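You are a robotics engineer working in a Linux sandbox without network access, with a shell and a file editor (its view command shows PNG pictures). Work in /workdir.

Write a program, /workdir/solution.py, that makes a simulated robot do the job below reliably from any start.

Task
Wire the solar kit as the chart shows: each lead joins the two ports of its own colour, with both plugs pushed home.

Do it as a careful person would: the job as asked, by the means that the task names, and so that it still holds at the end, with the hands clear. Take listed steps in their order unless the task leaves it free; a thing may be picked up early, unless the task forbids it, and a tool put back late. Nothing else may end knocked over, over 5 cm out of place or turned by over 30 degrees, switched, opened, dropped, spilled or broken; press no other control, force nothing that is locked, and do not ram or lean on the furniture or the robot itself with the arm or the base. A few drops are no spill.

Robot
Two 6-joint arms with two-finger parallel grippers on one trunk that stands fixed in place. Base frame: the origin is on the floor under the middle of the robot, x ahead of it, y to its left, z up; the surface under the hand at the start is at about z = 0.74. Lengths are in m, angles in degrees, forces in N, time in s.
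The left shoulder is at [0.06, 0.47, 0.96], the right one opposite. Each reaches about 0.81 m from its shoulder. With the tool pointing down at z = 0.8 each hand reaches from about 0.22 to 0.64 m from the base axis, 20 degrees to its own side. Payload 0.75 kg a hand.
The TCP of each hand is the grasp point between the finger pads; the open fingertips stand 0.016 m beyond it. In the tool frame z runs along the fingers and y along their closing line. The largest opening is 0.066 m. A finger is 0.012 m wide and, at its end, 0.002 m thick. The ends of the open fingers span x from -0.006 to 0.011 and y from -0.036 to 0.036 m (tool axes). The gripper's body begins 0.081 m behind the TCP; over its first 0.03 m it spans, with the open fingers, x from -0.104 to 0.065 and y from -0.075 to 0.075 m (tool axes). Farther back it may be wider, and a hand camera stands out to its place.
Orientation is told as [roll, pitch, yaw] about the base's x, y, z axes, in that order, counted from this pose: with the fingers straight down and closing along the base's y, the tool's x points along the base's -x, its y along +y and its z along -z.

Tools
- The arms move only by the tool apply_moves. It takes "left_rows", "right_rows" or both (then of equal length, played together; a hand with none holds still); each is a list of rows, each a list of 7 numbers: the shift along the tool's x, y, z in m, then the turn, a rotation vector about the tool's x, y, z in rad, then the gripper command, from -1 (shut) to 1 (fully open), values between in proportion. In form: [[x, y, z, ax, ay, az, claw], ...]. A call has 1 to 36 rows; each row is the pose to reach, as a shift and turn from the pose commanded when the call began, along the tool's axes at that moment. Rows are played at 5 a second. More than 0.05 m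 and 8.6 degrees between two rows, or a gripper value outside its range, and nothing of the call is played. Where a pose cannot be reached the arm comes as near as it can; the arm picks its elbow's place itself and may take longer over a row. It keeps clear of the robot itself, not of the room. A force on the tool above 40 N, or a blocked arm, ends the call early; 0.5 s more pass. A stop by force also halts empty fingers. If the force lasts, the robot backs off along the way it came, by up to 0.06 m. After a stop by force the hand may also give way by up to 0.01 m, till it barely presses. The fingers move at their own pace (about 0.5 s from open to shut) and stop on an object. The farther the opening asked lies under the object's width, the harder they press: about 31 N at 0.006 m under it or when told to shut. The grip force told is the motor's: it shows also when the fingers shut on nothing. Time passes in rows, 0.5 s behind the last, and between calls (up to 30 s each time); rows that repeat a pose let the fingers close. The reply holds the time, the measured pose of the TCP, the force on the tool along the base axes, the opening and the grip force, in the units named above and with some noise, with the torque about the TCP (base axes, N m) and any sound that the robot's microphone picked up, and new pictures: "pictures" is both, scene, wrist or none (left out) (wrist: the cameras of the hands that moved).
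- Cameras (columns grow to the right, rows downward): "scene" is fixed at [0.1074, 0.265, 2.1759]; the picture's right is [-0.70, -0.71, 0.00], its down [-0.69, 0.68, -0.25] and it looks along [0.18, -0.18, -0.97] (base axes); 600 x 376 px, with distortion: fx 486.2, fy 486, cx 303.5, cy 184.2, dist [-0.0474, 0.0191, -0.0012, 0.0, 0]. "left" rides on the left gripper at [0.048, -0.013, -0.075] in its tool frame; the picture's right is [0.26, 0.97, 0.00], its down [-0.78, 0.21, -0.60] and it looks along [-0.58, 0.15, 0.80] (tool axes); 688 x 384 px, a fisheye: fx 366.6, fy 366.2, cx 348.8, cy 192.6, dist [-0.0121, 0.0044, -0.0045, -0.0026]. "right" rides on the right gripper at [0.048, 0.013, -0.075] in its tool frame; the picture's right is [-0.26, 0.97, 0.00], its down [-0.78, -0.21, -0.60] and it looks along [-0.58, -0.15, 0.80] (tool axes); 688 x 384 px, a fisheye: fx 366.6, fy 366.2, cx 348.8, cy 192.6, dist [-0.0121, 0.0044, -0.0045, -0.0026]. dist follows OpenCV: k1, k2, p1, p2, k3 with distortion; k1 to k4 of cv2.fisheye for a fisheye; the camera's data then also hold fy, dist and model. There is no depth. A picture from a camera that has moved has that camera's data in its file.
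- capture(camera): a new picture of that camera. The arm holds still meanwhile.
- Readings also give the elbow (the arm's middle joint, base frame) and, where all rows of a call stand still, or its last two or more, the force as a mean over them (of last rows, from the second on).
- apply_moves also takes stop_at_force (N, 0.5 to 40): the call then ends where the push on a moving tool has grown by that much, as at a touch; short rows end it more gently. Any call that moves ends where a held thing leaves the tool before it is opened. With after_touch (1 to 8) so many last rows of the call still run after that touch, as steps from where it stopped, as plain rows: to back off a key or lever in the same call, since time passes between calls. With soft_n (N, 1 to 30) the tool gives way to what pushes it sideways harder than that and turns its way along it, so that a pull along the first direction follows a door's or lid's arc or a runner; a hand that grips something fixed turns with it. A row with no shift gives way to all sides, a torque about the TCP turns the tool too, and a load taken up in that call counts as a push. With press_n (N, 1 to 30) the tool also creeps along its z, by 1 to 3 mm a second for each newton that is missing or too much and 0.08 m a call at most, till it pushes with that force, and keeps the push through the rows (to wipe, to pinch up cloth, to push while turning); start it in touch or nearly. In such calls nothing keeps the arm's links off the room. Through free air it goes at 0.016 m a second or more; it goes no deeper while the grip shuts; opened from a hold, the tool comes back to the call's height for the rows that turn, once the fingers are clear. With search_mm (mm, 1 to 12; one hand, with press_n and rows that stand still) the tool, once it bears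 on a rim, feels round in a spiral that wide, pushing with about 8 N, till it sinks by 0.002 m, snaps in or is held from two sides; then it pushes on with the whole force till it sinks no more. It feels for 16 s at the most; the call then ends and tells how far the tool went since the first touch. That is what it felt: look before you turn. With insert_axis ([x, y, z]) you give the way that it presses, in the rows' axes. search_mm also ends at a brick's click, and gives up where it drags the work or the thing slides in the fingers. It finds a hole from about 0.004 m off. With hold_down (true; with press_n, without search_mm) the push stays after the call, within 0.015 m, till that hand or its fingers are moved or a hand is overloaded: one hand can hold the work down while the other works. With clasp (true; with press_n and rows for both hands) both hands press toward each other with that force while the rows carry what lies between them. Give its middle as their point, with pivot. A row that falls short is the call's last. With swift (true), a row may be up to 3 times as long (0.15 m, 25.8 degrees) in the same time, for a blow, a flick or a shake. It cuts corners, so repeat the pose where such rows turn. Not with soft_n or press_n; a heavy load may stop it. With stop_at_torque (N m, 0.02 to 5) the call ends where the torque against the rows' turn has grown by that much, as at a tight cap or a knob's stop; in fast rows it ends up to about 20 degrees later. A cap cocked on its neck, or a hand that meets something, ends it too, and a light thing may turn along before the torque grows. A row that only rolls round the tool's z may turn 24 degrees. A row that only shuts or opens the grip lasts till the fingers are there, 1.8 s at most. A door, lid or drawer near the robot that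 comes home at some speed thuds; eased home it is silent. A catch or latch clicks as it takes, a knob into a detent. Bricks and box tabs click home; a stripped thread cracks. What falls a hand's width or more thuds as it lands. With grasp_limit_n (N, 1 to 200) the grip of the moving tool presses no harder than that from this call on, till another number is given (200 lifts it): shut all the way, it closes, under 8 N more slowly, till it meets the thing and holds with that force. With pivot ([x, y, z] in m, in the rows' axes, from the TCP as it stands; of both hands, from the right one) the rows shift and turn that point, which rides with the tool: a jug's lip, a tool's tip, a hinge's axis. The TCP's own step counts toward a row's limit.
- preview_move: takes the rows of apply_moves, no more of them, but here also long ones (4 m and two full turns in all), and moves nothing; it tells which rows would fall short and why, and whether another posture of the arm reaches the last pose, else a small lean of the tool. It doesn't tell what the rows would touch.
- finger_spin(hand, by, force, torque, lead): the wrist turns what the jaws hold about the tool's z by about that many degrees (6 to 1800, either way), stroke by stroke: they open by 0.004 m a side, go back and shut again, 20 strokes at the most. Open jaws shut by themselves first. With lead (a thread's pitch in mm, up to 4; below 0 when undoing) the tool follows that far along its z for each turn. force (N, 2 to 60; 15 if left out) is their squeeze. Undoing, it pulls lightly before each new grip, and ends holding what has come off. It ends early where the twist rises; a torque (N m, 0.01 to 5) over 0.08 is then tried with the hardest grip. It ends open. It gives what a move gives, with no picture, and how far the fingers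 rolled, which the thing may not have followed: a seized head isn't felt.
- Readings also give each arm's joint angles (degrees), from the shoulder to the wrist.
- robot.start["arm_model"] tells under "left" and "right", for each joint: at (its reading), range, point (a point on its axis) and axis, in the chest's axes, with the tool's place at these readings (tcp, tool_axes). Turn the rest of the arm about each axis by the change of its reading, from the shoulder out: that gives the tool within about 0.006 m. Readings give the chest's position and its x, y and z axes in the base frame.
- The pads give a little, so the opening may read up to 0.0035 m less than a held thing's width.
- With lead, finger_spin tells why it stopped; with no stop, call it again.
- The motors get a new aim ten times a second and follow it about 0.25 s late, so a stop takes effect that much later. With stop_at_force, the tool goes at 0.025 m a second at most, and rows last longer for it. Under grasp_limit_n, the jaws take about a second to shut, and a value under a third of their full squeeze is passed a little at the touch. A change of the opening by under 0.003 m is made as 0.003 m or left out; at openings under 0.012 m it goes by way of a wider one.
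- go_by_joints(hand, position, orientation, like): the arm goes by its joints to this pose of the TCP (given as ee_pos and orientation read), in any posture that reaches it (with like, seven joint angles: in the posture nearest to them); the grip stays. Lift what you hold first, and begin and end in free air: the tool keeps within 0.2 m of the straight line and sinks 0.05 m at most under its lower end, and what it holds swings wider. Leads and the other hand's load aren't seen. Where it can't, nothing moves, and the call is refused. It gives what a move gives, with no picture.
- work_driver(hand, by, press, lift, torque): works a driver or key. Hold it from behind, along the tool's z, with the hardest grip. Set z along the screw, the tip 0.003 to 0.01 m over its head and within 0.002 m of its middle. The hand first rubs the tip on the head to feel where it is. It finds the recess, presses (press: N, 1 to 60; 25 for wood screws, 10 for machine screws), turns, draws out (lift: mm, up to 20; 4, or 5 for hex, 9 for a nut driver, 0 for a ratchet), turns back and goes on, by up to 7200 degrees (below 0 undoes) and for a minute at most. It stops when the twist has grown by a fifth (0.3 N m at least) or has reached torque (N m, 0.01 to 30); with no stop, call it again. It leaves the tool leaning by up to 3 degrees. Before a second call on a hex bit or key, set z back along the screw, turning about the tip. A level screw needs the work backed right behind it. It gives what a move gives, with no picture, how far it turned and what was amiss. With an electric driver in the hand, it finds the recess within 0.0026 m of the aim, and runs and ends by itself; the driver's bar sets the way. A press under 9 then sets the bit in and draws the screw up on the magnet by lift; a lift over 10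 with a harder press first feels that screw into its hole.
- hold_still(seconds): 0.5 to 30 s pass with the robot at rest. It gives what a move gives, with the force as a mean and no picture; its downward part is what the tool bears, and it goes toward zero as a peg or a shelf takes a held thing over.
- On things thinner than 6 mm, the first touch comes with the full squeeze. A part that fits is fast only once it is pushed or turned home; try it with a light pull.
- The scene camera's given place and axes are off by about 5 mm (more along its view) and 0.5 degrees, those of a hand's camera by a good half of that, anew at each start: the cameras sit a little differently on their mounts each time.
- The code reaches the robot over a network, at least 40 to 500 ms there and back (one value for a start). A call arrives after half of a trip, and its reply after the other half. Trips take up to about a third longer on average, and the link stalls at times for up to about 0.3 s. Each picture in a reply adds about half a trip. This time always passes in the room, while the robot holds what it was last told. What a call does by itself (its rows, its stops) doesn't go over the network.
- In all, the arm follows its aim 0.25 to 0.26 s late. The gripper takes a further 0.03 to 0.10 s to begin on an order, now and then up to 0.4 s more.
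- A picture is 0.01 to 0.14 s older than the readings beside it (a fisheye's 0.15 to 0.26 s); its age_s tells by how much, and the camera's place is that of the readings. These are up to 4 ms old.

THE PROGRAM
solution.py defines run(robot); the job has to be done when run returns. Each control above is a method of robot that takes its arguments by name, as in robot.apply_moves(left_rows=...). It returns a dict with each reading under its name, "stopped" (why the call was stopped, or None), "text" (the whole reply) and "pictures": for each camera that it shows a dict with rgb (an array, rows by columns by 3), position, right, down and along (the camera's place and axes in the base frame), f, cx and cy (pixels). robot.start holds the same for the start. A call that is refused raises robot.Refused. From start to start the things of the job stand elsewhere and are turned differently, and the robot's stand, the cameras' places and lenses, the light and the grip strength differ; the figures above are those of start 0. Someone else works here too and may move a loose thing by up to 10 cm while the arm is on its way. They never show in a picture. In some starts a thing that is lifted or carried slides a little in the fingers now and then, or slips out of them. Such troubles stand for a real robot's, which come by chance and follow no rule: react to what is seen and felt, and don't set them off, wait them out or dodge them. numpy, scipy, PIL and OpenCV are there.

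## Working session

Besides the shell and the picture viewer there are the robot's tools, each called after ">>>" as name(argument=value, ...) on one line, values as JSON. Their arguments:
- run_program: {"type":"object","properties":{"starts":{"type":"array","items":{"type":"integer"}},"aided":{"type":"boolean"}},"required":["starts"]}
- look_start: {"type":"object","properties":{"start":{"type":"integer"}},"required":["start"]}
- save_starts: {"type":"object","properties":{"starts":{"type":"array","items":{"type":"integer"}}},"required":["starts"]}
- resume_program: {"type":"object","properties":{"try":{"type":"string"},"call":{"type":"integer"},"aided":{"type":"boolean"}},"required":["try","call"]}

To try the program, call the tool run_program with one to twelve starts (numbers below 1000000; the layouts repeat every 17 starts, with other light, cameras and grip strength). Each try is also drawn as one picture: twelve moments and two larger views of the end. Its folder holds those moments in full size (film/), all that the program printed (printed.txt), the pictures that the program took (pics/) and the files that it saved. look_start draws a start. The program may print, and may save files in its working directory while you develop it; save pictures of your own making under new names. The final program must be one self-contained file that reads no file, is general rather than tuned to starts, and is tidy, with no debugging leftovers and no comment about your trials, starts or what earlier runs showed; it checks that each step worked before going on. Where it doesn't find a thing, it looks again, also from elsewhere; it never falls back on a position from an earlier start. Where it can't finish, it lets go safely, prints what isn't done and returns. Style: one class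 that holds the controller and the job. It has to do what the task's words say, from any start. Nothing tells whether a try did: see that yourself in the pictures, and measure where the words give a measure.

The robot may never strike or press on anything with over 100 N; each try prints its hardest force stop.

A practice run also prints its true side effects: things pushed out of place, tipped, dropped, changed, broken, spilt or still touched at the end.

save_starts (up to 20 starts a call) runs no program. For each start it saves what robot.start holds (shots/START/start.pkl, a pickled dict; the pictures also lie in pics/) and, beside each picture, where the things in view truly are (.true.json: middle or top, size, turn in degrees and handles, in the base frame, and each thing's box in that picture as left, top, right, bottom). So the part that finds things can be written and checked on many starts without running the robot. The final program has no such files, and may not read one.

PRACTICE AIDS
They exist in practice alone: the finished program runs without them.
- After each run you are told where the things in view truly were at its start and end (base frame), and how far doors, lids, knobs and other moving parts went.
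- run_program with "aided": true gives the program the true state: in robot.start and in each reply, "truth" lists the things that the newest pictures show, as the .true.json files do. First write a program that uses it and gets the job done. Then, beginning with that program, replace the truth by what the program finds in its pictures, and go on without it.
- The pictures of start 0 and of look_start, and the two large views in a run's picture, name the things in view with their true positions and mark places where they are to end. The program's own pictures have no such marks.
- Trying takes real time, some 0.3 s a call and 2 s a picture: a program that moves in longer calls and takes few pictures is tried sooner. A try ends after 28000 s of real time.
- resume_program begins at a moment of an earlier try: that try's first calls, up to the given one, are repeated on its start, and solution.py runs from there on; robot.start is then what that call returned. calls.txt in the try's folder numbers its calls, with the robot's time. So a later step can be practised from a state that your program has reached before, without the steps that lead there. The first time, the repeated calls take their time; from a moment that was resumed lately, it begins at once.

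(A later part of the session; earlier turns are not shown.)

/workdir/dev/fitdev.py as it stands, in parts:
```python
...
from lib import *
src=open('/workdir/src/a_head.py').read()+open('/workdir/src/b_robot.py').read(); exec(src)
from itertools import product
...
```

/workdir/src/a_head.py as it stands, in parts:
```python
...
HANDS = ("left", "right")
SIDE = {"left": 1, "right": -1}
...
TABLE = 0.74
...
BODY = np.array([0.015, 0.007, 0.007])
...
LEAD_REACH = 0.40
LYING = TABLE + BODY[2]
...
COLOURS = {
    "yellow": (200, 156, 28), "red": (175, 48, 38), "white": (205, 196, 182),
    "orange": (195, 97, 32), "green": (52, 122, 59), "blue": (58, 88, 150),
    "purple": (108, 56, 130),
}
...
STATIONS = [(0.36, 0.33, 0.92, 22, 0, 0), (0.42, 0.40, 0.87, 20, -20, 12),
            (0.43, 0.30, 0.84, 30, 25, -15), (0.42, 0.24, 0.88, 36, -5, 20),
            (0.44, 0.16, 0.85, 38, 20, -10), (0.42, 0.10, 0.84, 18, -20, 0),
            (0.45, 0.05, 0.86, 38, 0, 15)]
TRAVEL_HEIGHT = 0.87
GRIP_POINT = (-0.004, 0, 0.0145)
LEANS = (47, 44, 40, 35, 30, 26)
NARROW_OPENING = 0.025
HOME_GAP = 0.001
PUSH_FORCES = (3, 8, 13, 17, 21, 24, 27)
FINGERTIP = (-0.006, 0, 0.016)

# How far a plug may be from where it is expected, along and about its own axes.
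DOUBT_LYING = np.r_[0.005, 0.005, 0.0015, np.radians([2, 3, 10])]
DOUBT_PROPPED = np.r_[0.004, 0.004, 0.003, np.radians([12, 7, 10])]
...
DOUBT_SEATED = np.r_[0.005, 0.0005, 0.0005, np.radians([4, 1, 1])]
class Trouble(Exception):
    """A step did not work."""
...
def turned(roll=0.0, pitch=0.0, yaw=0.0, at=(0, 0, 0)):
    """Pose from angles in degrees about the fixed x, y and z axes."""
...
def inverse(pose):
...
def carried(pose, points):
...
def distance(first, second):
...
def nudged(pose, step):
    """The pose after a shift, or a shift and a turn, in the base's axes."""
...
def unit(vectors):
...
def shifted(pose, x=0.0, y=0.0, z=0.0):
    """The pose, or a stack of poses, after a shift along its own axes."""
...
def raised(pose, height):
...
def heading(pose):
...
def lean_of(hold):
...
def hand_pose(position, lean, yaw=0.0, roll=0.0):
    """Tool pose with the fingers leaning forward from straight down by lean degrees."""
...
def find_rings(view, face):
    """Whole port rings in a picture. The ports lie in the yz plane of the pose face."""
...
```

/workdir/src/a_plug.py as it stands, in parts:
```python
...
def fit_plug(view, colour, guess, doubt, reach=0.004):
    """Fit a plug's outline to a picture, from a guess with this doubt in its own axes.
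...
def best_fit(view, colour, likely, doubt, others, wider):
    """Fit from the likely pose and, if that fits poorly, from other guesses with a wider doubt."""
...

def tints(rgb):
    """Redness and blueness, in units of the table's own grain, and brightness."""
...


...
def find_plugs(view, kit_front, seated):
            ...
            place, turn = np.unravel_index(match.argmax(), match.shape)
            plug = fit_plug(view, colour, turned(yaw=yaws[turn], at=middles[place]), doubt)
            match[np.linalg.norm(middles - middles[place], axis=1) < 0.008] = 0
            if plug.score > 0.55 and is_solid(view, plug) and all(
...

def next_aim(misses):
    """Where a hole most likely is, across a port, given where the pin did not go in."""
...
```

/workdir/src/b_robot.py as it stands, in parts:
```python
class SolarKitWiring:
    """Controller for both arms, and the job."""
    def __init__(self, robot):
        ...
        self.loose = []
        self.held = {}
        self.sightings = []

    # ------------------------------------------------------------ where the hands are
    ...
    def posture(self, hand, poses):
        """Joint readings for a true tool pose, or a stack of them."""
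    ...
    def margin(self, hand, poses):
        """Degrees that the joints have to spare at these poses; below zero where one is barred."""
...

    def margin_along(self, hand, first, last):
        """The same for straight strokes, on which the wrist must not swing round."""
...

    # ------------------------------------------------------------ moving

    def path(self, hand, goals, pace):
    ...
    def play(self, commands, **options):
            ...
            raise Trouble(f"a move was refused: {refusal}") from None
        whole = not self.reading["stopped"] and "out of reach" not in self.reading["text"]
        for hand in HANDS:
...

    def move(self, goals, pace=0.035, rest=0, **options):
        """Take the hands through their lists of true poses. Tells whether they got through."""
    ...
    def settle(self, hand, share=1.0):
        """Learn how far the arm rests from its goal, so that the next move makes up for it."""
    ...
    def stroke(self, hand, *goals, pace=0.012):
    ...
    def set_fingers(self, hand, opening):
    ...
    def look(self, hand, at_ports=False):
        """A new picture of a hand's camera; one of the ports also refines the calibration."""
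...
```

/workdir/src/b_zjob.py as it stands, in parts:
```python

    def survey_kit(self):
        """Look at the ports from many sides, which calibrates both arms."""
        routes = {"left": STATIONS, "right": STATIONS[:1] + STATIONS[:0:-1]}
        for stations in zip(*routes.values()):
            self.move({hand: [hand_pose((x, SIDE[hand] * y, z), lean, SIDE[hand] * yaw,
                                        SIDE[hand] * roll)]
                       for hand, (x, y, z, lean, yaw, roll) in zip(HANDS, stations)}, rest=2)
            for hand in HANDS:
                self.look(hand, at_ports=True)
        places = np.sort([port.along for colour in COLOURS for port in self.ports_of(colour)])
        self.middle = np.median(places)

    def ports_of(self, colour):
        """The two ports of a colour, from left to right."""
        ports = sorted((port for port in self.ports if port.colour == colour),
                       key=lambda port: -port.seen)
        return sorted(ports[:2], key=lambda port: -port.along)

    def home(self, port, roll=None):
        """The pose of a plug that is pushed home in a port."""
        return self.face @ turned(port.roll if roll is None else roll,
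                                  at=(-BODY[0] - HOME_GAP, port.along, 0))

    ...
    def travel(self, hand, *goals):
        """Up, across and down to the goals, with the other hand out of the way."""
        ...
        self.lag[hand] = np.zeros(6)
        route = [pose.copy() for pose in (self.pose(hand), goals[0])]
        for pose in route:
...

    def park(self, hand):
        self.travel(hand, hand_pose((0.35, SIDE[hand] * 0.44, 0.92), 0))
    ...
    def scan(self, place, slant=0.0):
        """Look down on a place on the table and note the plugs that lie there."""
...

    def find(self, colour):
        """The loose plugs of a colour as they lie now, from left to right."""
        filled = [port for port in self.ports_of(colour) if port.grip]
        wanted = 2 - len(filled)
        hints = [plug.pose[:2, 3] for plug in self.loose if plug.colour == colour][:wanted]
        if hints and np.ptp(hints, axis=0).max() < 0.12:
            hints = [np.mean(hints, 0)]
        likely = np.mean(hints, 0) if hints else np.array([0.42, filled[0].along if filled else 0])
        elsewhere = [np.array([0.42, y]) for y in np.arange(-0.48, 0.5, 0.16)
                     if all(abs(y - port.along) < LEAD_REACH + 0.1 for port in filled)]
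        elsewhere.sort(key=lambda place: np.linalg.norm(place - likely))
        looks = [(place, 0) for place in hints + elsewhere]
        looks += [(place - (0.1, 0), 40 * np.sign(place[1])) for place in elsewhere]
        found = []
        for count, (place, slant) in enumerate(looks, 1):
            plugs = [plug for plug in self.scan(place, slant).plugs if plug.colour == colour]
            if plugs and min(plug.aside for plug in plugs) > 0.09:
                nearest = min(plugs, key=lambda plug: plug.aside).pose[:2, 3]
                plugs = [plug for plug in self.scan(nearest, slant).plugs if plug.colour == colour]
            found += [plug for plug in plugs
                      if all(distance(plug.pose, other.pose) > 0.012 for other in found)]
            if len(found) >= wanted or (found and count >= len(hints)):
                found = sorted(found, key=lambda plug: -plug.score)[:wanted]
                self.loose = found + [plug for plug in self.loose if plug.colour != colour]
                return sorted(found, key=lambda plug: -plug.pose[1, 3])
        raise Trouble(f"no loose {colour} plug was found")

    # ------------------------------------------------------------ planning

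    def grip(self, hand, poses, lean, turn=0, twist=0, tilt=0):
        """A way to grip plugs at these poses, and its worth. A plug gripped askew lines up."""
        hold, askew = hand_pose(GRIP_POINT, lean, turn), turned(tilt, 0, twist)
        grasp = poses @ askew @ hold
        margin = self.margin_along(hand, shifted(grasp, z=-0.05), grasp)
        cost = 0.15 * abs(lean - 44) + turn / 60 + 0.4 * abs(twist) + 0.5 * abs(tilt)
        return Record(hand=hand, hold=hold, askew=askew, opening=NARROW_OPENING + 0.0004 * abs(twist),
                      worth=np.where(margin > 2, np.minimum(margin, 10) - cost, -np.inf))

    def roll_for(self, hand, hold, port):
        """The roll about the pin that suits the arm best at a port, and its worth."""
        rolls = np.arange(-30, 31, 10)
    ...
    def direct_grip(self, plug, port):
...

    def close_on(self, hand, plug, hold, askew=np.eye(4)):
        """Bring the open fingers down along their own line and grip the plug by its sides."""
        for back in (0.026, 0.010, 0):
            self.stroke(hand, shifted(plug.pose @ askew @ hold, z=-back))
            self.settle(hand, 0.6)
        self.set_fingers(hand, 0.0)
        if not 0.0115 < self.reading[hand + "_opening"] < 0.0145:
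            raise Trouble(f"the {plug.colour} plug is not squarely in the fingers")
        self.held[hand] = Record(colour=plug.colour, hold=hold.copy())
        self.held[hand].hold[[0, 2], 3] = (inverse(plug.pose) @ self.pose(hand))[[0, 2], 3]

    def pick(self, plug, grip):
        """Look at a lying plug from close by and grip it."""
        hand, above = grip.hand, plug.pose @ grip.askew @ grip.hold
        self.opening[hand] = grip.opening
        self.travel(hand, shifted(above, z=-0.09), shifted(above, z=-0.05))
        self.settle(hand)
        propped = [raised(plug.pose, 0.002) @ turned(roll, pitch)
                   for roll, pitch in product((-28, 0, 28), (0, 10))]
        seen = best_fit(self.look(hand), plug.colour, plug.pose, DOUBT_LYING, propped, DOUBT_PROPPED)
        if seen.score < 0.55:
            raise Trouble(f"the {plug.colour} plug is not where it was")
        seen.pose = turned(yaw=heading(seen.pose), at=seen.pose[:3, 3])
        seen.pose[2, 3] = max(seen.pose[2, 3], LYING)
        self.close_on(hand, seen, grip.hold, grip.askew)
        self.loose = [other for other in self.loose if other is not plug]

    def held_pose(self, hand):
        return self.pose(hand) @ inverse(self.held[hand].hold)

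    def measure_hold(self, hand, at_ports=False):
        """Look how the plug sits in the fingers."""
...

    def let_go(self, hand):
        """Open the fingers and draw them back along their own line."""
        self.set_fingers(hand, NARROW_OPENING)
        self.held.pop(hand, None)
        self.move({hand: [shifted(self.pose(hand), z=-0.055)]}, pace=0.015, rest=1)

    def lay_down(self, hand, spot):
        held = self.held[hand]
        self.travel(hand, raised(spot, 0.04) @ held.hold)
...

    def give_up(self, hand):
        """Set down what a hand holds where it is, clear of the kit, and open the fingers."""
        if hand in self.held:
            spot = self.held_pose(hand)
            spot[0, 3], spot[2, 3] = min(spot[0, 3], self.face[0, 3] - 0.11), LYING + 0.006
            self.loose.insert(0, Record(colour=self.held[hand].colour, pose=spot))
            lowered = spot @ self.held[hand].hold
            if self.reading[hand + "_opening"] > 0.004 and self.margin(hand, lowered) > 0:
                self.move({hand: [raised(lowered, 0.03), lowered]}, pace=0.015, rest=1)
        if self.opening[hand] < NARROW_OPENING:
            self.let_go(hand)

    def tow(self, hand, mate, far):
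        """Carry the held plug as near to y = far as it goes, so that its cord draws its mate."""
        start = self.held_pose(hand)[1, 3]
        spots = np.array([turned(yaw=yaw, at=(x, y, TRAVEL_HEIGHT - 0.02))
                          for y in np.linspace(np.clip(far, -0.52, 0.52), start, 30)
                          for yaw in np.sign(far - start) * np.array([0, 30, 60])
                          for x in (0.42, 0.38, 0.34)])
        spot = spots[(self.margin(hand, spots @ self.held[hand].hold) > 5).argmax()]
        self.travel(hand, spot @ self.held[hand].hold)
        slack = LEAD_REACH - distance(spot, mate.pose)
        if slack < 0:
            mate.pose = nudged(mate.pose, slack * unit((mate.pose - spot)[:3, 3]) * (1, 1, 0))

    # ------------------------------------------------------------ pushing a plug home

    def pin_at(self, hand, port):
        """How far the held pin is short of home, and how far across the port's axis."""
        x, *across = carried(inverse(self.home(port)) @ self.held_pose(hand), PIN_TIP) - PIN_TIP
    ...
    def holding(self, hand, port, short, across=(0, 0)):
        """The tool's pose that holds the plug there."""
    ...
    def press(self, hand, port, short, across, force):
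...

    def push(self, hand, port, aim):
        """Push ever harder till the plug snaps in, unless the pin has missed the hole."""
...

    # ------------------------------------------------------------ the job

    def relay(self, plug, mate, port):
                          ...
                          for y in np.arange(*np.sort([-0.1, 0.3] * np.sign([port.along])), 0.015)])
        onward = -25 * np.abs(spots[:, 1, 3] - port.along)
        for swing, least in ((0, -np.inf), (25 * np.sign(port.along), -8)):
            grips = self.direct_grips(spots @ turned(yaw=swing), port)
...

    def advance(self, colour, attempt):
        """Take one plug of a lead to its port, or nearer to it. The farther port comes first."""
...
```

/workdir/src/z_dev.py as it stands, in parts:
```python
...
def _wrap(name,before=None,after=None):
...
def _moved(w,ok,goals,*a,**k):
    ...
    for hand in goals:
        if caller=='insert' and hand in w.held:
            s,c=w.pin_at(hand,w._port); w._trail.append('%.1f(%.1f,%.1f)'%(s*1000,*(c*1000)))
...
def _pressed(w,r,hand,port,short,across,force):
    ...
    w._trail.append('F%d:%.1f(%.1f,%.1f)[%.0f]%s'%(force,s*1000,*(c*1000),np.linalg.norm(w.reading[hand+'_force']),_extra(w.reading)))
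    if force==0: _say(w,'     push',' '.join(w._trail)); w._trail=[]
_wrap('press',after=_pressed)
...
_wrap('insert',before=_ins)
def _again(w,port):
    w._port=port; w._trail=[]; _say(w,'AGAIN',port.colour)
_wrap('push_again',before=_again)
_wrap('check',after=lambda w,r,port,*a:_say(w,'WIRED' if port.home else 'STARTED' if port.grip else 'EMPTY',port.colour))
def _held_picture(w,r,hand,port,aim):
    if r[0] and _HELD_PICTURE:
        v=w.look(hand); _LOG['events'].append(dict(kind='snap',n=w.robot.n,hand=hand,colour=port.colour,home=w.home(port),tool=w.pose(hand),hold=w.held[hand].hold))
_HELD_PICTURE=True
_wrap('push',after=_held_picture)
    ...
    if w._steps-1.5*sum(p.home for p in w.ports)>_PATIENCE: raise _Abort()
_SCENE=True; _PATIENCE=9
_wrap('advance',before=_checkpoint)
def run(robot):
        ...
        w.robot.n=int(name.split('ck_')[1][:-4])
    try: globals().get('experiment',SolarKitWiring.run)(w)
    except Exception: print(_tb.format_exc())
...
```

View /workdir/dev/o.png

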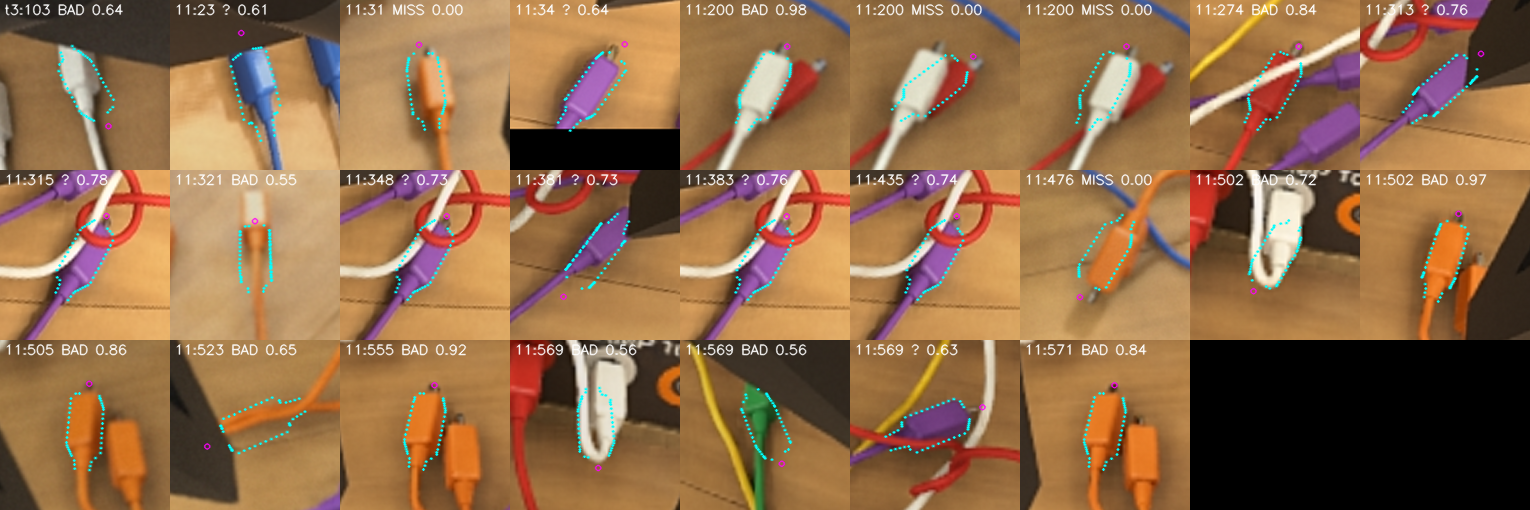

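```bash
cd /workdir && python - <<'E'
s=open('src/a_head.py').read()
s=s.replace('GRIP_POINT = (-0.004, 0, 0.0145)','GRIP_POINT = (-0.004, 0, 0.012)')
s=s.replace('''HOME_GAP = 0.001
PUSH_FORCES = (3, 8, 13, 17, 21, 24, 27)
FINGERTIP = (-0.006, 0, 0.016)
''','''FINGERTIP = (-0.002, 0, 0.016)
# Strokes toward a port: how far short of home each ends, and the share of its miss that is learnt.
APPROACH = ((0.046, 1), (0.027, 0.7), (0.020, 0.5), (0.0155, 0.5), (0.012, 0.5), (0.0095, 0.5))
PIN_DEPTH = 0.007
PUSH_FORCES = (7, 12, 16, 20, 23, 26, 29)
PULL_FORCES = (12, 20, 27, 33, 39, 45)
''')
open('src/a_head.py','w').write(s)

s=open('src/a_plug.py').read()
s=s.replace('''def tints(rgb):''','''def propped(pose, eye):
    """Poses of a plug resting on cords that look much like this one from the eye."""
    toward = (eye - pose[:3, 3]) / (eye[2] - pose[2, 3])
    return [nudged(pose, toward * (LYING + height - pose[2, 3])) @ turned(roll, pitch)
            for height in (0.002, 0.009, 0.017)
            for roll, pitch in ((0, 0), (0, 12), (0, -12), (-28, 0), (28, 0))]


def tints(rgb):''')
s=s.replace('''            plug = fit_plug(view, colour, turned(yaw=yaws[turn], at=middles[place]), doubt)
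''','''            guess = turned(yaw=yaws[turn], at=middles[place])
            plug = best_fit(view, colour, guess, doubt, propped(guess, eye)[::5], DOUBT_PROPPED)
''')
open('src/a_plug.py','w').write(s)

s=open('src/b_robot.py').read()
s=s.replace('''        self.held = {}
''','''        self.held = {}
        self.snapped = False
''')
s=s.replace('''        whole = not self.reading["stopped"]''','''        self.snapped |= "snap" in self.reading["text"]
        whole = not self.reading["stopped"]''')
s=s.replace('''    # ------------------------------------------------------------ moving
''','''    def reachable(self, hand, poses):
        return [pose for pose in poses if not np.isnan(self.posture(hand, pose)).any()]

    # ------------------------------------------------------------ moving
''')
open('src/b_robot.py','w').write(s)

s=open('src/b_zjob.py').read()
def between(a,b,new):
    global s
    i=s.index(a); j=s.index(b,i) if b else len(s); s=s[:i]+new+s[j:]
between('    def survey_kit','    def ports_of','''    def survey_kit(self):
        """Look at the ports from many sides, which calibrates both arms, till all are known."""
        routes = {"left": STATIONS, "right": STATIONS[:1] + STATIONS[:0:-1]}
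        for aside in (0.0, 0.025, -0.015):
            for stations in zip(*routes.values()):
                self.move({hand: [hand_pose((x, SIDE[hand] * (y + aside), z), lean,
                                            SIDE[hand] * yaw, SIDE[hand] * roll)]
                           for hand, (x, y, z, lean, yaw, roll) in zip(HANDS, stations)}, rest=2)
                for hand in HANDS:
                    self.look(hand, at_ports=True)
            sure = [port for colour in COLOURS for port in self.ports_of(colour) if port.seen > 1]
            if len(sure) == 2 * len(COLOURS):
                break
        if len(sure) < len(COLOURS):
            raise Trouble("the kit's ports were not found")
        self.middle = np.median([port.along for port in sure])

''')
s=s.replace('''        return self.face @ turned(port.roll if roll is None else roll,
                                  at=(-BODY[0] - HOME_GAP, port.along, 0))''','''        return self.face @ turned(port.roll if roll is None else roll, at=(-BODY[0], port.along, 0))''')
between('        route = [pose.copy() for pose in (self.pose(hand), goals[0])]','    def park','''        start = self.pose(hand)
        route = [shifted(start, z=-0.04)] if start[2, 3] < TABLE + 0.04 else []
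        for pose in (route[0] if route else start).copy(), goals[0].copy():
            pose[0, 3] = min(pose[0, 3], self.face[0, 3] - 0.06)
            pose[2, 3] = max(pose[2, 3], TRAVEL_HEIGHT)
            route.append(pose)
        self.stroke(hand, *self.reachable(hand, route), *goals,
                    pace=0.027 if hand in self.held else 0.042)

''')
between('    def find(self','    # ------------------------------------------------------------ planning','''    def find(self, colour):
        """The loose plugs of a colour as they lie now; the second may stay hidden."""
        filled = [port for port in self.ports_of(colour) if port.grip]
        wanted = 2 - len(filled)
        known = [plug for plug in self.loose if plug.colour == colour][:wanted]
        hints = [plug.pose[:2, 3] for plug in known]
        if hints and np.ptp(hints, axis=0).max() < 0.12:
            hints = [np.mean(hints, 0)]
        likely = np.mean(hints, 0) if hints else np.array([0.42, filled[0].along if filled else 0])
        elsewhere = [np.array([0.42, y]) for y in np.arange(-0.48, 0.5, 0.12)
                     if all(abs(y - port.along) < LEAD_REACH + 0.08 for port in filled)]
        elsewhere.sort(key=lambda place: np.linalg.norm(place - likely))
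        looks = [(place, 0) for place in hints + elsewhere[:3]]
        looks += [(place, slant) for place in hints for slant in (-40, 40)]
        looks += [(place, 0) for place in elsewhere[3:]]
        looks += [(place - (0.1, 0), 40 * np.sign(place[1])) for place in elsewhere]
        found = []
        for count, (place, slant) in enumerate(looks, 1):
            plugs = [plug for plug in self.scan(place, slant).plugs if plug.colour == colour]
            if plugs and min(plug.aside for plug in plugs) > 0.07:
                place = max(plugs, key=lambda plug: plug.score).pose[:2, 3]
                plugs = [plug for plug in self.scan(place, slant).plugs if plug.colour == colour]
            found += [plug for plug in plugs if (plug.aside < 0.07 or plug.score > 0.75)
                      and all(distance(plug.pose, other.pose) > 0.012 for other in found)]
            if len(found) >= wanted or (found and count > len(hints)):
                found = sorted(found, key=lambda plug: -plug.score)[:wanted]
                known.sort(key=lambda plug: -distance(plug.pose, found[0].pose))
                self.loose = (found + known)[:wanted] + [
                    plug for plug in self.loose if plug.colour != colour]
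                return found
        raise Trouble(f"no loose {colour} plug was found")

    def shut_in(self, plug):
        """Whether the kit or a seated plug leaves the fingers no room at a lying plug."""
        behind = shifted(plug.pose, -0.02)[:2, 3]
        return carried(inverse(self.face), plug.pose[:3, 3])[0] > -0.018 or any(
            np.linalg.norm(shifted(self.home(port), -0.02)[:2, 3] - behind) < 0.035
            for port in self.ports if port.grip)

''')
between('    def close_on','    def held_pose','''    def close_on(self, hand, plug, hold, askew=np.eye(4)):
        """Bring the open fingers down along their own line and grip the plug by its sides."""
        for back in (0.026, 0.010, 0):
            self.stroke(hand, shifted(plug.pose @ askew @ hold, z=-back))
            self.settle(hand, 0.6)
        self.set_fingers(hand, 0.0)
        if self.reading[hand + "_opening"] < 0.003:
            raise Trouble(f"the fingers missed the {plug.colour} plug")
        self.held[hand] = Record(colour=plug.colour, hold=hold.copy())
        self.held[hand].hold[[0, 2], 3] = (inverse(plug.pose) @ self.pose(hand))[[0, 2], 3]
        return 0.0115 < self.reading[hand + "_opening"] < 0.0145

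    def pick(self, plug, grip):
        """Look at a lying plug from close by and grip it."""
        hand = grip.hand
        above = turned(yaw=heading(plug.pose), at=plug.pose[:3, 3]) @ grip.askew @ grip.hold
        self.opening[hand] = grip.opening
        self.travel(hand, *self.reachable(hand, [shifted(above, z=-0.09)]), shifted(above, z=-0.05))
        self.settle(hand)
        seen = best_fit(self.look(hand), plug.colour, plug.pose, DOUBT_LYING,
                        propped(plug.pose, plug.eye), DOUBT_PROPPED)
        if seen.score < 0.5:
            raise Trouble(f"the {plug.colour} plug is not where it was")
        seen.pose = turned(yaw=heading(seen.pose), at=seen.pose[:3, 3])
        seen.pose[2, 3] = max(seen.pose[2, 3], LYING)
        square = self.close_on(hand, seen, grip.hold, grip.askew)
        self.loose = [other for other in self.loose if other is not plug]
        if not square:
            raise Trouble(f"the {plug.colour} plug is not squarely in the fingers")

''')
between('    def let_go','    def lay_down','''    def let_go(self, hand):
        """Open the fingers and draw them back along their own line."""
        self.set_fingers(hand, NARROW_OPENING)
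        self.held.pop(hand, None)
        away = [shifted(self.pose(hand), z=-0.055), raised(self.pose(hand), 0.04)]
        self.move({hand: self.reachable(hand, away)[:1]}, pace=0.015, rest=1)

''')
between('    def give_up','    # ------------------------------------------------------------ pushing','''    def give_up(self, hand):
        """Set down what a hand holds a little farther from the kit, and open the fingers."""
        if hand in self.held:
            pose, lowered = self.pose(hand), self.pose(hand)
            places = np.arange(0.3, self.face[0, 3] - 0.09, 0.02)
            for x in places[np.abs(places - pose[0, 3] + 0.06).argsort()]:
                lowered[[0, 2], 3] = x, LYING + GRIP_POINT[2] + 0.008
                route = [raised(lowered, 0.025), lowered]
                if self.margin_along(hand, *route) > 0 and self.reading[hand + "_opening"] > 0.002:
                    self.move({hand: route}, pace=0.012, rest=1)
                    break
            self.loose.insert(0, Record(colour=self.held[hand].colour, pose=self.held_pose(hand)))
        if self.opening[hand] < NARROW_OPENING:
            self.let_go(hand)

    def tow(self, hand, mate, far):
        """Carry the held plug as near to y = far as it goes, so that its cord draws its mate."""
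        start = self.held_pose(hand)[1, 3]
        spots = np.array([turned(yaw=yaw, at=(x, y, TRAVEL_HEIGHT))
                          for y in np.linspace(np.clip(far, -TOW_LIMIT, TOW_LIMIT), start, 30)
                          for yaw in np.sign(far - start) * np.array([0, 30, 60])
                          for x in (0.37, 0.42, 0.33)])
        spot = spots[(self.margin(hand, spots @ self.held[hand].hold) > 5).argmax()]
        self.travel(hand, spot @ self.held[hand].hold)
        slack = LEAD_REACH - distance(spot, mate.pose)
        if slack < 0:
            mate.pose = nudged(mate.pose, slack * unit((mate.pose - spot)[:3, 3]) * (1, 1, 0))

''')
between('    def push(self','    # ------------------------------------------------------------ the job','''    def line_up(self, hand, port, aim):
        """Bring the pin into the port's mouth in ever shorter strokes."""
        for count, (short, share) in enumerate(APPROACH + 2 * APPROACH[-1:], 1):
            self.stroke(hand, self.holding(hand, port, short, aim), pace=0.009)
            self.settle(hand, share)
            short, across = self.pin_at(hand, port)
            if count >= len(APPROACH) and np.linalg.norm(across - aim) < 0.0013:
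                break
        if short > 2 * PIN_DEPTH or np.linalg.norm(across - aim) > 0.003:
            raise Trouble(f"something holds the {port.colour} plug back")
        self.stroke(hand, self.holding(hand, port, PIN_DEPTH - 0.001, aim))

    def push(self, hand, port, aim, patience):
        """Push ever harder till the plug snaps in. A pin on the rim gets only so much force.

        The push tends to tip the plug's rear up, so the hand is held down against that."""
        self.snapped, start = False, None
        short, across = self.pin_at(hand, port)
        for force in PUSH_FORCES:
            steer = aim + (across - aim) * (0.5, -0.5) - (0, 0.0005)
            free = self.press(hand, port, short - 0.001, steer, force)
            before, (short, across) = short, self.pin_at(hand, port)
            start = short if start is None else start
            on_rim = force >= patience and short > max(PIN_DEPTH - 0.003, start - 0.002)
            bound = before - short < 0.0004 and np.linalg.norm(self.reading[hand + "_force"]) > 34
            if self.snapped or not free or on_rim or bound or across[1] - aim[1] > 0.003:
                break
        self.press(hand, port, short, across, 0)
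        return self.snapped

    def is_started(self, hand, port):
        """Whether the held plug is so far and so straight in the port that it stays there."""
        if self.pin_at(hand, port)[0] > PIN_DEPTH / 2:
            return False
        self.measure_hold(hand)
        slope = (inverse(self.home(port)) @ self.held_pose(hand))[2, 0]
        return self.pin_at(hand, port)[0] < PIN_DEPTH - 0.002 and abs(slope) < 0.11

    def draw_out(self, hand, port):
        """Pull the held plug back, ever harder, till its pin is clear of the port."""
        for force in PULL_FORCES:
            self.press(hand, port, self.pin_at(hand, port)[0] + 0.003, (0, 0), -force)
            if self.reading[hand + "_opening"] < 0.008:
                break
            if self.pin_at(hand, port)[0] > 2 * PIN_DEPTH:
                port.grip, port.home = None, False
                return self.stroke(hand, self.holding(hand, port, 0.05), pace=0.015)
        self.leave(hand, port, port.home)
        raise Trouble(f"the {port.colour} plug would not come out")

    def insert(self, hand, port):
        """Line the held plug up with the port and push it in; after a miss, try beside it."""
        held, misses = self.held[hand], []
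        port.roll, _ = self.roll_for(hand, held.hold, port)
        for patience in (16, 16, 20, 20, 26, 26):
            self.travel(hand, raised(self.holding(hand, port, 0.09), 0.03),
                        self.holding(hand, port, 0.075))
            self.settle(hand)
            self.measure_hold(hand, at_ports=True)
            port.roll, worth = self.roll_for(hand, held.hold, port)
            if worth == -np.inf or not -0.005 < carried(held.hold, FINGERTIP)[0] < BODY[0]:
                raise Trouble(f"the {held.colour} plug sits badly in the fingers")
            aim = next_aim(misses)
            self.line_up(hand, port, aim)
            misses.append(self.pin_at(hand, port)[1])
            snapped = self.push(hand, port, aim, patience)
            if snapped or self.is_started(hand, port):
                return self.leave(hand, port, snapped)
            self.draw_out(hand, port)
        raise Trouble(f"the {held.colour} plug did not find its hole")

    def leave(self, hand, port, home):
        """Let go of a plug in its port, and see that it stays."""
        port.grip = Record(hand=hand, hold=hand_pose(GRIP_POINT, lean_of(self.held[hand].hold)))
        port.home = home
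        self.let_go(hand)
        self.check(port)

    def check(self, port):
        """Look whether a plug is in the port, and how deep; in doubt, look from farther off."""
        hand, home, fits = port.grip.hand, self.home(port), []
        while True:
            view = self.look(hand)
            fits.append(best_fit(view, port.colour, home, DOUBT_SEATED, [shifted(home, -0.005)],
                                 DOUBT_SEATED))
            bare = any(np.linalg.norm(ring.place - carried(home, (BODY[0], 0, 0))) < 0.015
                       for ring in find_rings(view, self.face))
            if bare or fits[-1].score > 0.5 or len(fits) > 1:
                break
            self.stroke(hand, raised(self.pose(hand), 0.04))
        plug = max(fits, key=lambda fit: fit.score)
        if bare or plug.score < 0.33:
            self.loose.insert(0, Record(colour=port.colour, pose=shifted(home, -0.04)))
            port.grip, port.home = None, False
            raise Trouble(f"a {port.colour} plug has come out")
        short = -(inverse(home) @ plug.pose)[0, 3]
        port.home &= short < 0.003 or plug.score < 0.5
        return Record(colour=port.colour, pose=shifted(home, -np.clip(short, 0, PIN_DEPTH)))

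    def inspect(self, port):
        """Go to a seated plug and look at it."""
        hand, grasp = port.grip.hand, self.home(port) @ port.grip.hold
        self.opening[hand] = NARROW_OPENING
        self.travel(hand, *self.reachable(hand, [shifted(grasp, z=-0.09)]), shifted(grasp, z=-0.055))
        self.settle(hand)
        return self.check(port)

    def take_seated(self, port):
        """Grip a plug that is in its port."""
        hand = port.grip.hand
        if not self.close_on(hand, self.inspect(port), port.grip.hold):
            self.let_go(hand)
            raise Trouble(f"a cord is in the way of the {port.colour} plug")
        return hand

    def push_again(self, port):
        """A plug that is gripped askew binds in its port; a new grip frees it."""
        hand = self.take_seated(port)
        if self.push(hand, port, np.zeros(2), 20):
            return self.leave(hand, port, True)
        self.draw_out(hand, port)
        self.insert(hand, port)

''')
s=s.replace('''        onward = -25 * np.abs(spots[:, 1, 3] - port.along)
''','''        for other in self.ports_of(plug.colour):
            if other.grip:
                away = np.linalg.norm((spots - self.home(other))[:, :3, 3], axis=1)
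                spots = spots[away < LEAD_REACH - 0.04]
        onward = -25 * np.abs(spots[:, 1, 3] - port.along)
''')
between('    def advance(self',None,'''    def mate_of(self, colour, plug=None):
        """The other loose plug of a lead, where it was last seen."""
        return next((other for other in self.loose if other.colour == colour and other is not plug),
                    None)

    def free_lead(self, port):
        """Unplug a lead again, to draw its other plug into the open by the cord."""
        hand = self.take_seated(port)
        self.draw_out(hand, port)
        mate = self.mate_of(port.colour) or Record(pose=self.home(port))
        self.tow(hand, mate, SIDE[hand] * (TOW_LIMIT if SIDE[hand] * mate.pose[1, 3] < 0.16 else -0.2))
        self.insert(hand, port)

    def advance(self, colour, troubles):
        """Take one plug of a lead to its port, or nearer to it. The farther port comes first."""
        ports = [port for port in self.ports_of(colour) if not port.home]
        for port in ports:
            if port.grip:
                return self.push_again(port)
        if len(ports) == 1 and troubles % 3 == 2:
            return self.free_lead(next(port for port in self.ports_of(colour) if port.home))
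        plugs = self.find(colour)
        middle = np.mean([plug.pose[1, 3] for plug in self.loose if plug.colour == colour])
        ports.sort(key=lambda port: -abs(port.along - middle))
        if middle * ports[-1].along > 0 and abs(ports[0].along - middle) > LEAD_REACH - 0.13:
            ports.reverse()
        port, *other = ports
        plugs.sort(key=lambda plug: plug.crowding - 0.2 * bool(self.direct_grip(plug, port))
                   + abs(plug.pose[1, 3] - port.along) / 2, reverse=troubles % 2 == 1)
        plug = min(plugs, key=self.shut_in)
        if self.shut_in(plug) and troubles < 2:
            raise Trouble(f"the {colour} plug lies too near the kit")
        grip, mate = self.direct_grip(plug, port), self.mate_of(colour, plug)
        if not grip:
            return self.relay(plug, mate, port)
        self.pick(plug, grip)
        if mate and other:
            side = SIDE[grip.hand]
            way = side * (other[0].along - mate.pose[1, 3])
            if way > 0.15 or way > 0 and not self.direct_grip(mate, other[0]):
                self.tow(grip.hand, mate, other[0].along + side * LEAD_REACH)
        self.insert(grip.hand, port)

    def attempt(self, step, *arguments):
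        """Do a step, and free the hands if it goes wrong. Tells whether it went well."""
        try:
            step(*arguments)
        except Trouble as trouble:
            print(trouble)
            for hand in HANDS:
                self.give_up(hand)
            return False
        return True

    def is_wired(self, colour):
        return sum(port.home for port in self.ports_of(colour)) == 2

    def wire(self, colour):
        troubles = 0
        for _ in range(9):
            if self.is_wired(colour):
                break
            before = sum(port.home for port in self.ports)
            freeing = troubles % 3 == 2
            troubles += not self.attempt(self.advance, colour, troubles) or freeing
            if sum(port.home for port in self.ports) > before:
                troubles = 0

    def way(self, colour):
        """How far a lead lies from its ports."""
        places = [plug.pose[1, 3] for plug in self.loose if plug.colour == colour] or [1.0]
        return abs(np.median(places) - np.mean([port.along for port in self.ports_of(colour)]))

    def wire_all(self, order):
        """Wire the leads, look at every plug again, and go back to what is left."""
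        for _ in range(3):
            for colour in order:
                self.wire(colour)
            for port in sorted(self.ports, key=lambda port: port.along):
                if port.grip:
                    self.attempt(self.inspect, port)
            if all(map(self.is_wired, order)):
                break

    def run(self):
        if self.attempt(self.survey_kit):
            for y in (0.0, 0.2, 0.4, -0.2, -0.4):
                self.attempt(self.scan, np.array([0.42, y]))
            # Leads that stay near their place come first: wired, they cannot be dragged along.
            self.wire_all(sorted((colour for colour in COLOURS if len(self.ports_of(colour)) == 2),
                                 key=self.way))
            for hand in HANDS:
                self.attempt(self.park, hand)
        left = [colour for colour in COLOURS if not self.is_wired(colour)]
        print("Not wired: " + ", ".join(left) if left else "All leads are wired.")


def run(robot):
    SolarKitWiring(robot).run()
''')
open('src/b_zjob.py','w').write(s)
s=open('src/a_head.py').read()
s=s.replace('TRAVEL_HEIGHT = 0.87\n','TRAVEL_HEIGHT = 0.87\nTOW_LIMIT = 0.53\n'); open('src/a_head.py','w').write(s)

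s=open('src/z_dev.py').read()
s=s.replace("if caller=='insert' and hand in w.held:","if caller=='line_up' and hand in w.held:")
s=s.replace("    if force==0: _say(w,'     push',' '.join(w._trail)); w._trail=[]","    if force==0: _say(w,'     push',' '.join(w._trail[3:] if w._trail[0][0]!='F' else w._trail)); w._trail=[]")
s=s.replace("def _again(w,port):\n    w._port=port; w._trail=[]; _say(w,'AGAIN',port.colour)\n_wrap('push_again',before=_again)","def _again(word):\n    def f(w,port): w._port=port; w._trail=[]; _say(w,word,port.colour)\n    return f\n_wrap('push_again',before=_again('AGAIN')); _wrap('free_lead',before=_again('FREE'))\ndef _drawn(w,*a): _say(w,'     DRAW',' '.join(w._trail)); w._trail=[]\n_wrap('draw_out',after=_drawn)")
s=s.replace("_wrap('check',after=lambda w,r,port,*a:_say(w,'WIRED' if port.home else 'STARTED' if port.grip else 'EMPTY',port.colour))","_wrap('leave',after=lambda w,r,hand,port,*a:_say(w,'WIRED' if port.home else 'STARTED' if port.grip else 'EMPTY',port.colour))\ndef _order(w,order): w._order=order\n_wrap('wire_all',before=_order)")
s=s.replace("def _held_picture(w,r,hand,port,aim):\n    if r[0] and _HELD_PICTURE:","def _held_picture(w,r,hand,port,*a):\n    if r and _HELD_PICTURE:").replace("_HELD_PICTURE=True","_HELD_PICTURE=False")
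s=s.replace("    try: globals().get('experiment',SolarKitWiring.run)(w)","    try: globals().get('experiment',(lambda w:(w.wire_all(w._order),w.park('left'),w.park('right'))) if w.ports else SolarKitWiring.run)(w)")
s=s.replace("_PATIENCE=9","_PATIENCE=12")
open('src/z_dev.py','w').write(s)
E
./build.sh src/z_dev.py; cat dev/dry.py | head -70
```

```text
1400 solution.py
# kinematic dry run with stubbed vision: python dev/dry.py START...
exec(open('/workdir/dev/env.py').read())
import traceback
PORTS=[('yellow',385),('red',277),('white',185),('yellow',108),('red',72),('white',36),('orange',0),('green',-36),('blue',-72),('purple',-108),('orange',-175),('green',-255),('blue',-337),('purple',-412)]
class Refused(Exception): pass
class Dry:
    Refused=Refused
    def __init__(s,i):
        s.start=load(i); s.rng=r=np.random.default_rng(i); chest=np.array(s.start['chest position'])
        s.arm={h:read_arm(s.start['arm_model'][h],chest) for h in HANDS}
        s.q={h:np.radians(s.start[h+'_joint angles'])[JOINTS] for h in HANDS}; s.pose={h:tool_at(s.arm[h],s.q[h]) for h in HANDS}
        s.open={h:0.066 for h in HANDS}; s.t=0; s.n=0; s.pics=0; s.held={}; s.plugs=[]; s.notes=[]
        s.face=turned(yaw=r.uniform(-1.5,1.5),at=(r.uniform(0.525,0.555),0,0.782)); s.mid=r.uniform(-0.025,0.025)
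        s.ports=[Record(colour=c,along=y/1000+s.mid) for c,y in PORTS]
        for c,y in zip(('green','yellow','purple','white','red','blue','orange'),np.linspace(0.39,-0.39,7)):
            base=turned(yaw=r.uniform(-28,28),at=(r.uniform(0.38,0.48),y+r.uniform(-0.05,0.05),LYING))
            a,b=[Record(colour=c,pose=shifted(base,y=d),seated=False) for d in (0.03,-0.03)]; a.mate=b; b.mate=a; s.plugs+=[a,b]
    def reply(s,text='',stopped=None):
        r=dict(t=s.t,text=text,stopped=stopped)
        for h in HANDS:
            q=np.zeros(7); q[JOINTS]=np.degrees(s.q[h]); p=s.pose[h]
            r.update({h+'_joint angles':q,h+'_ee_pos':p[:3,3],h+'_orientation':Rotation.from_matrix((p@FINGERS_DOWN)[:3,:3]).as_euler('xyz',degrees=True),h+'_force':np.zeros(3),h+'_opening':s.open[h]})
        return r
    def apply_moves(s,**k):
        text=''; s.n+=1
        for h in HANDS:
            rows=k.get(h+'_rows')
            if not rows: continue
            assert len(rows)<=36; P=[s.pose[h]]+[s.pose[h]@frame(r[:3],r[3:6]) for r in rows]
            for a,b in zip(P,P[1:]):
                g=gap(b,a)
                if np.linalg.norm(g[:3])>0.05 or np.linalg.norm(g[3:])>np.radians(8.6): raise Refused('step too long')
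            Q=solve_joints(s.arm[h],np.array(P)); bad=np.isnan(Q).any(1)|(Q<s.arm[h].range[:,0]).any(1)|(Q>s.arm[h].range[:,1]).any(1)
            if bad.any(): s.notes.append('%d rows unreachable %s %s'%(bad.sum(),h,np.round(P[bad.argmax()][:3,3],3)))
            if np.nan_to_num(np.abs(np.diff(Q,axis=0))).max()>0.6: s.notes.append('joint jump %s %s %s'%(h,np.round(P[-1][:3,3],3),[f.name for f in traceback.extract_stack()[-7:-2]]))
            s.pose[h]=P[-1]; s.q[h]=Q[-1] if not bad[-1] else s.q[h]; want=(rows[-1][6]+1)/2*0.066
            if want<0.01 and h not in s.held:
                p=min(s.plugs,key=lambda p:distance(p.pose,s.pose[h]))
                if distance(p.pose,s.pose[h])<0.03: s.held[h]=(p,inverse(s.pose[h])@p.pose)
            if want>0.016 and h in s.held:
                p,_=s.held.pop(h)
                if not p.seated:
                    d=p.mate.pose[:3,3]-p.pose[:3,3]; p.pose=turned(yaw=heading(p.pose)-np.clip(d[1]*90,-35,35)*s.rng.uniform(0.5,1.2),at=(*p.pose[:2,3],LYING))
            s.open[h]=0.0129 if h in s.held else want
            if h in s.held:
                p,rel=s.held[h]
                for T in P:
                    p.pose=T@rel; d=p.mate.pose[:3,3]-p.pose[:3,3]; L=np.linalg.norm(d)
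                    if L>0.40:
                        if p.mate.seated: s.notes.append('CORD TAUT %s %.3f'%(p.colour,L))
                        else: p.mate.pose=turned(yaw=np.clip(np.degrees(np.arctan2(d[1],d[0])),-80,80)+s.rng.uniform(-10,10),at=(*(p.pose[:2,3]+d[:2]*0.40/L),LYING))
        s.t+=0.5+0.2*len(rows or k['left_rows'])+0.4
        return s.reply(text)
def patch(w,D):
    def look(hand,at_ports=False):
        D.pics+=1; return Record(hand=hand,tool=D.pose[hand])
    def survey(): 
        w.face=D.face; w.ports=[Record(colour=p.colour,along=p.along,index=i,seen=3,roll=0,grip=None,home=False) for i,p in enumerate(D.ports)]; w.middle=D.mid; D.pics+=14; D.t+=33
    def push(hand,port,aim):
        p=D.held[hand][0]; p.seated=True; w.press(hand,port,0,aim,0); D.t+=8; return True,0.0,aim
    def find_plugs(view,front,seated):
        c=carried(view.tool,(-0.07,0,0.17))
        return [Record(colour=p.colour,pose=p.pose.copy(),score=1.0,crowding=0.0) for p in D.plugs if not p.seated and np.linalg.norm(p.pose[:3,3]-c)<0.17]
    def fit_plug(view,colour,guess,doubt):
        p=min((p for p in D.plugs if p.colour==colour),key=lambda p:distance(p.pose,guess))
        return Record(colour=colour,pose=p.pose.copy(),score=float(distance(p.pose,guess)<0.008))
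    w.look=look; w.survey_kit=survey; w.push=push
    globals().update(find_plugs=find_plugs,fit_plug=fit_plug,labels_at=lambda v,p:-np.ones(p.shape[:-1]))
    for name in ('pick','lay_down','tow','insert'):
        def wrap(f=getattr(w,name),name=name):
```

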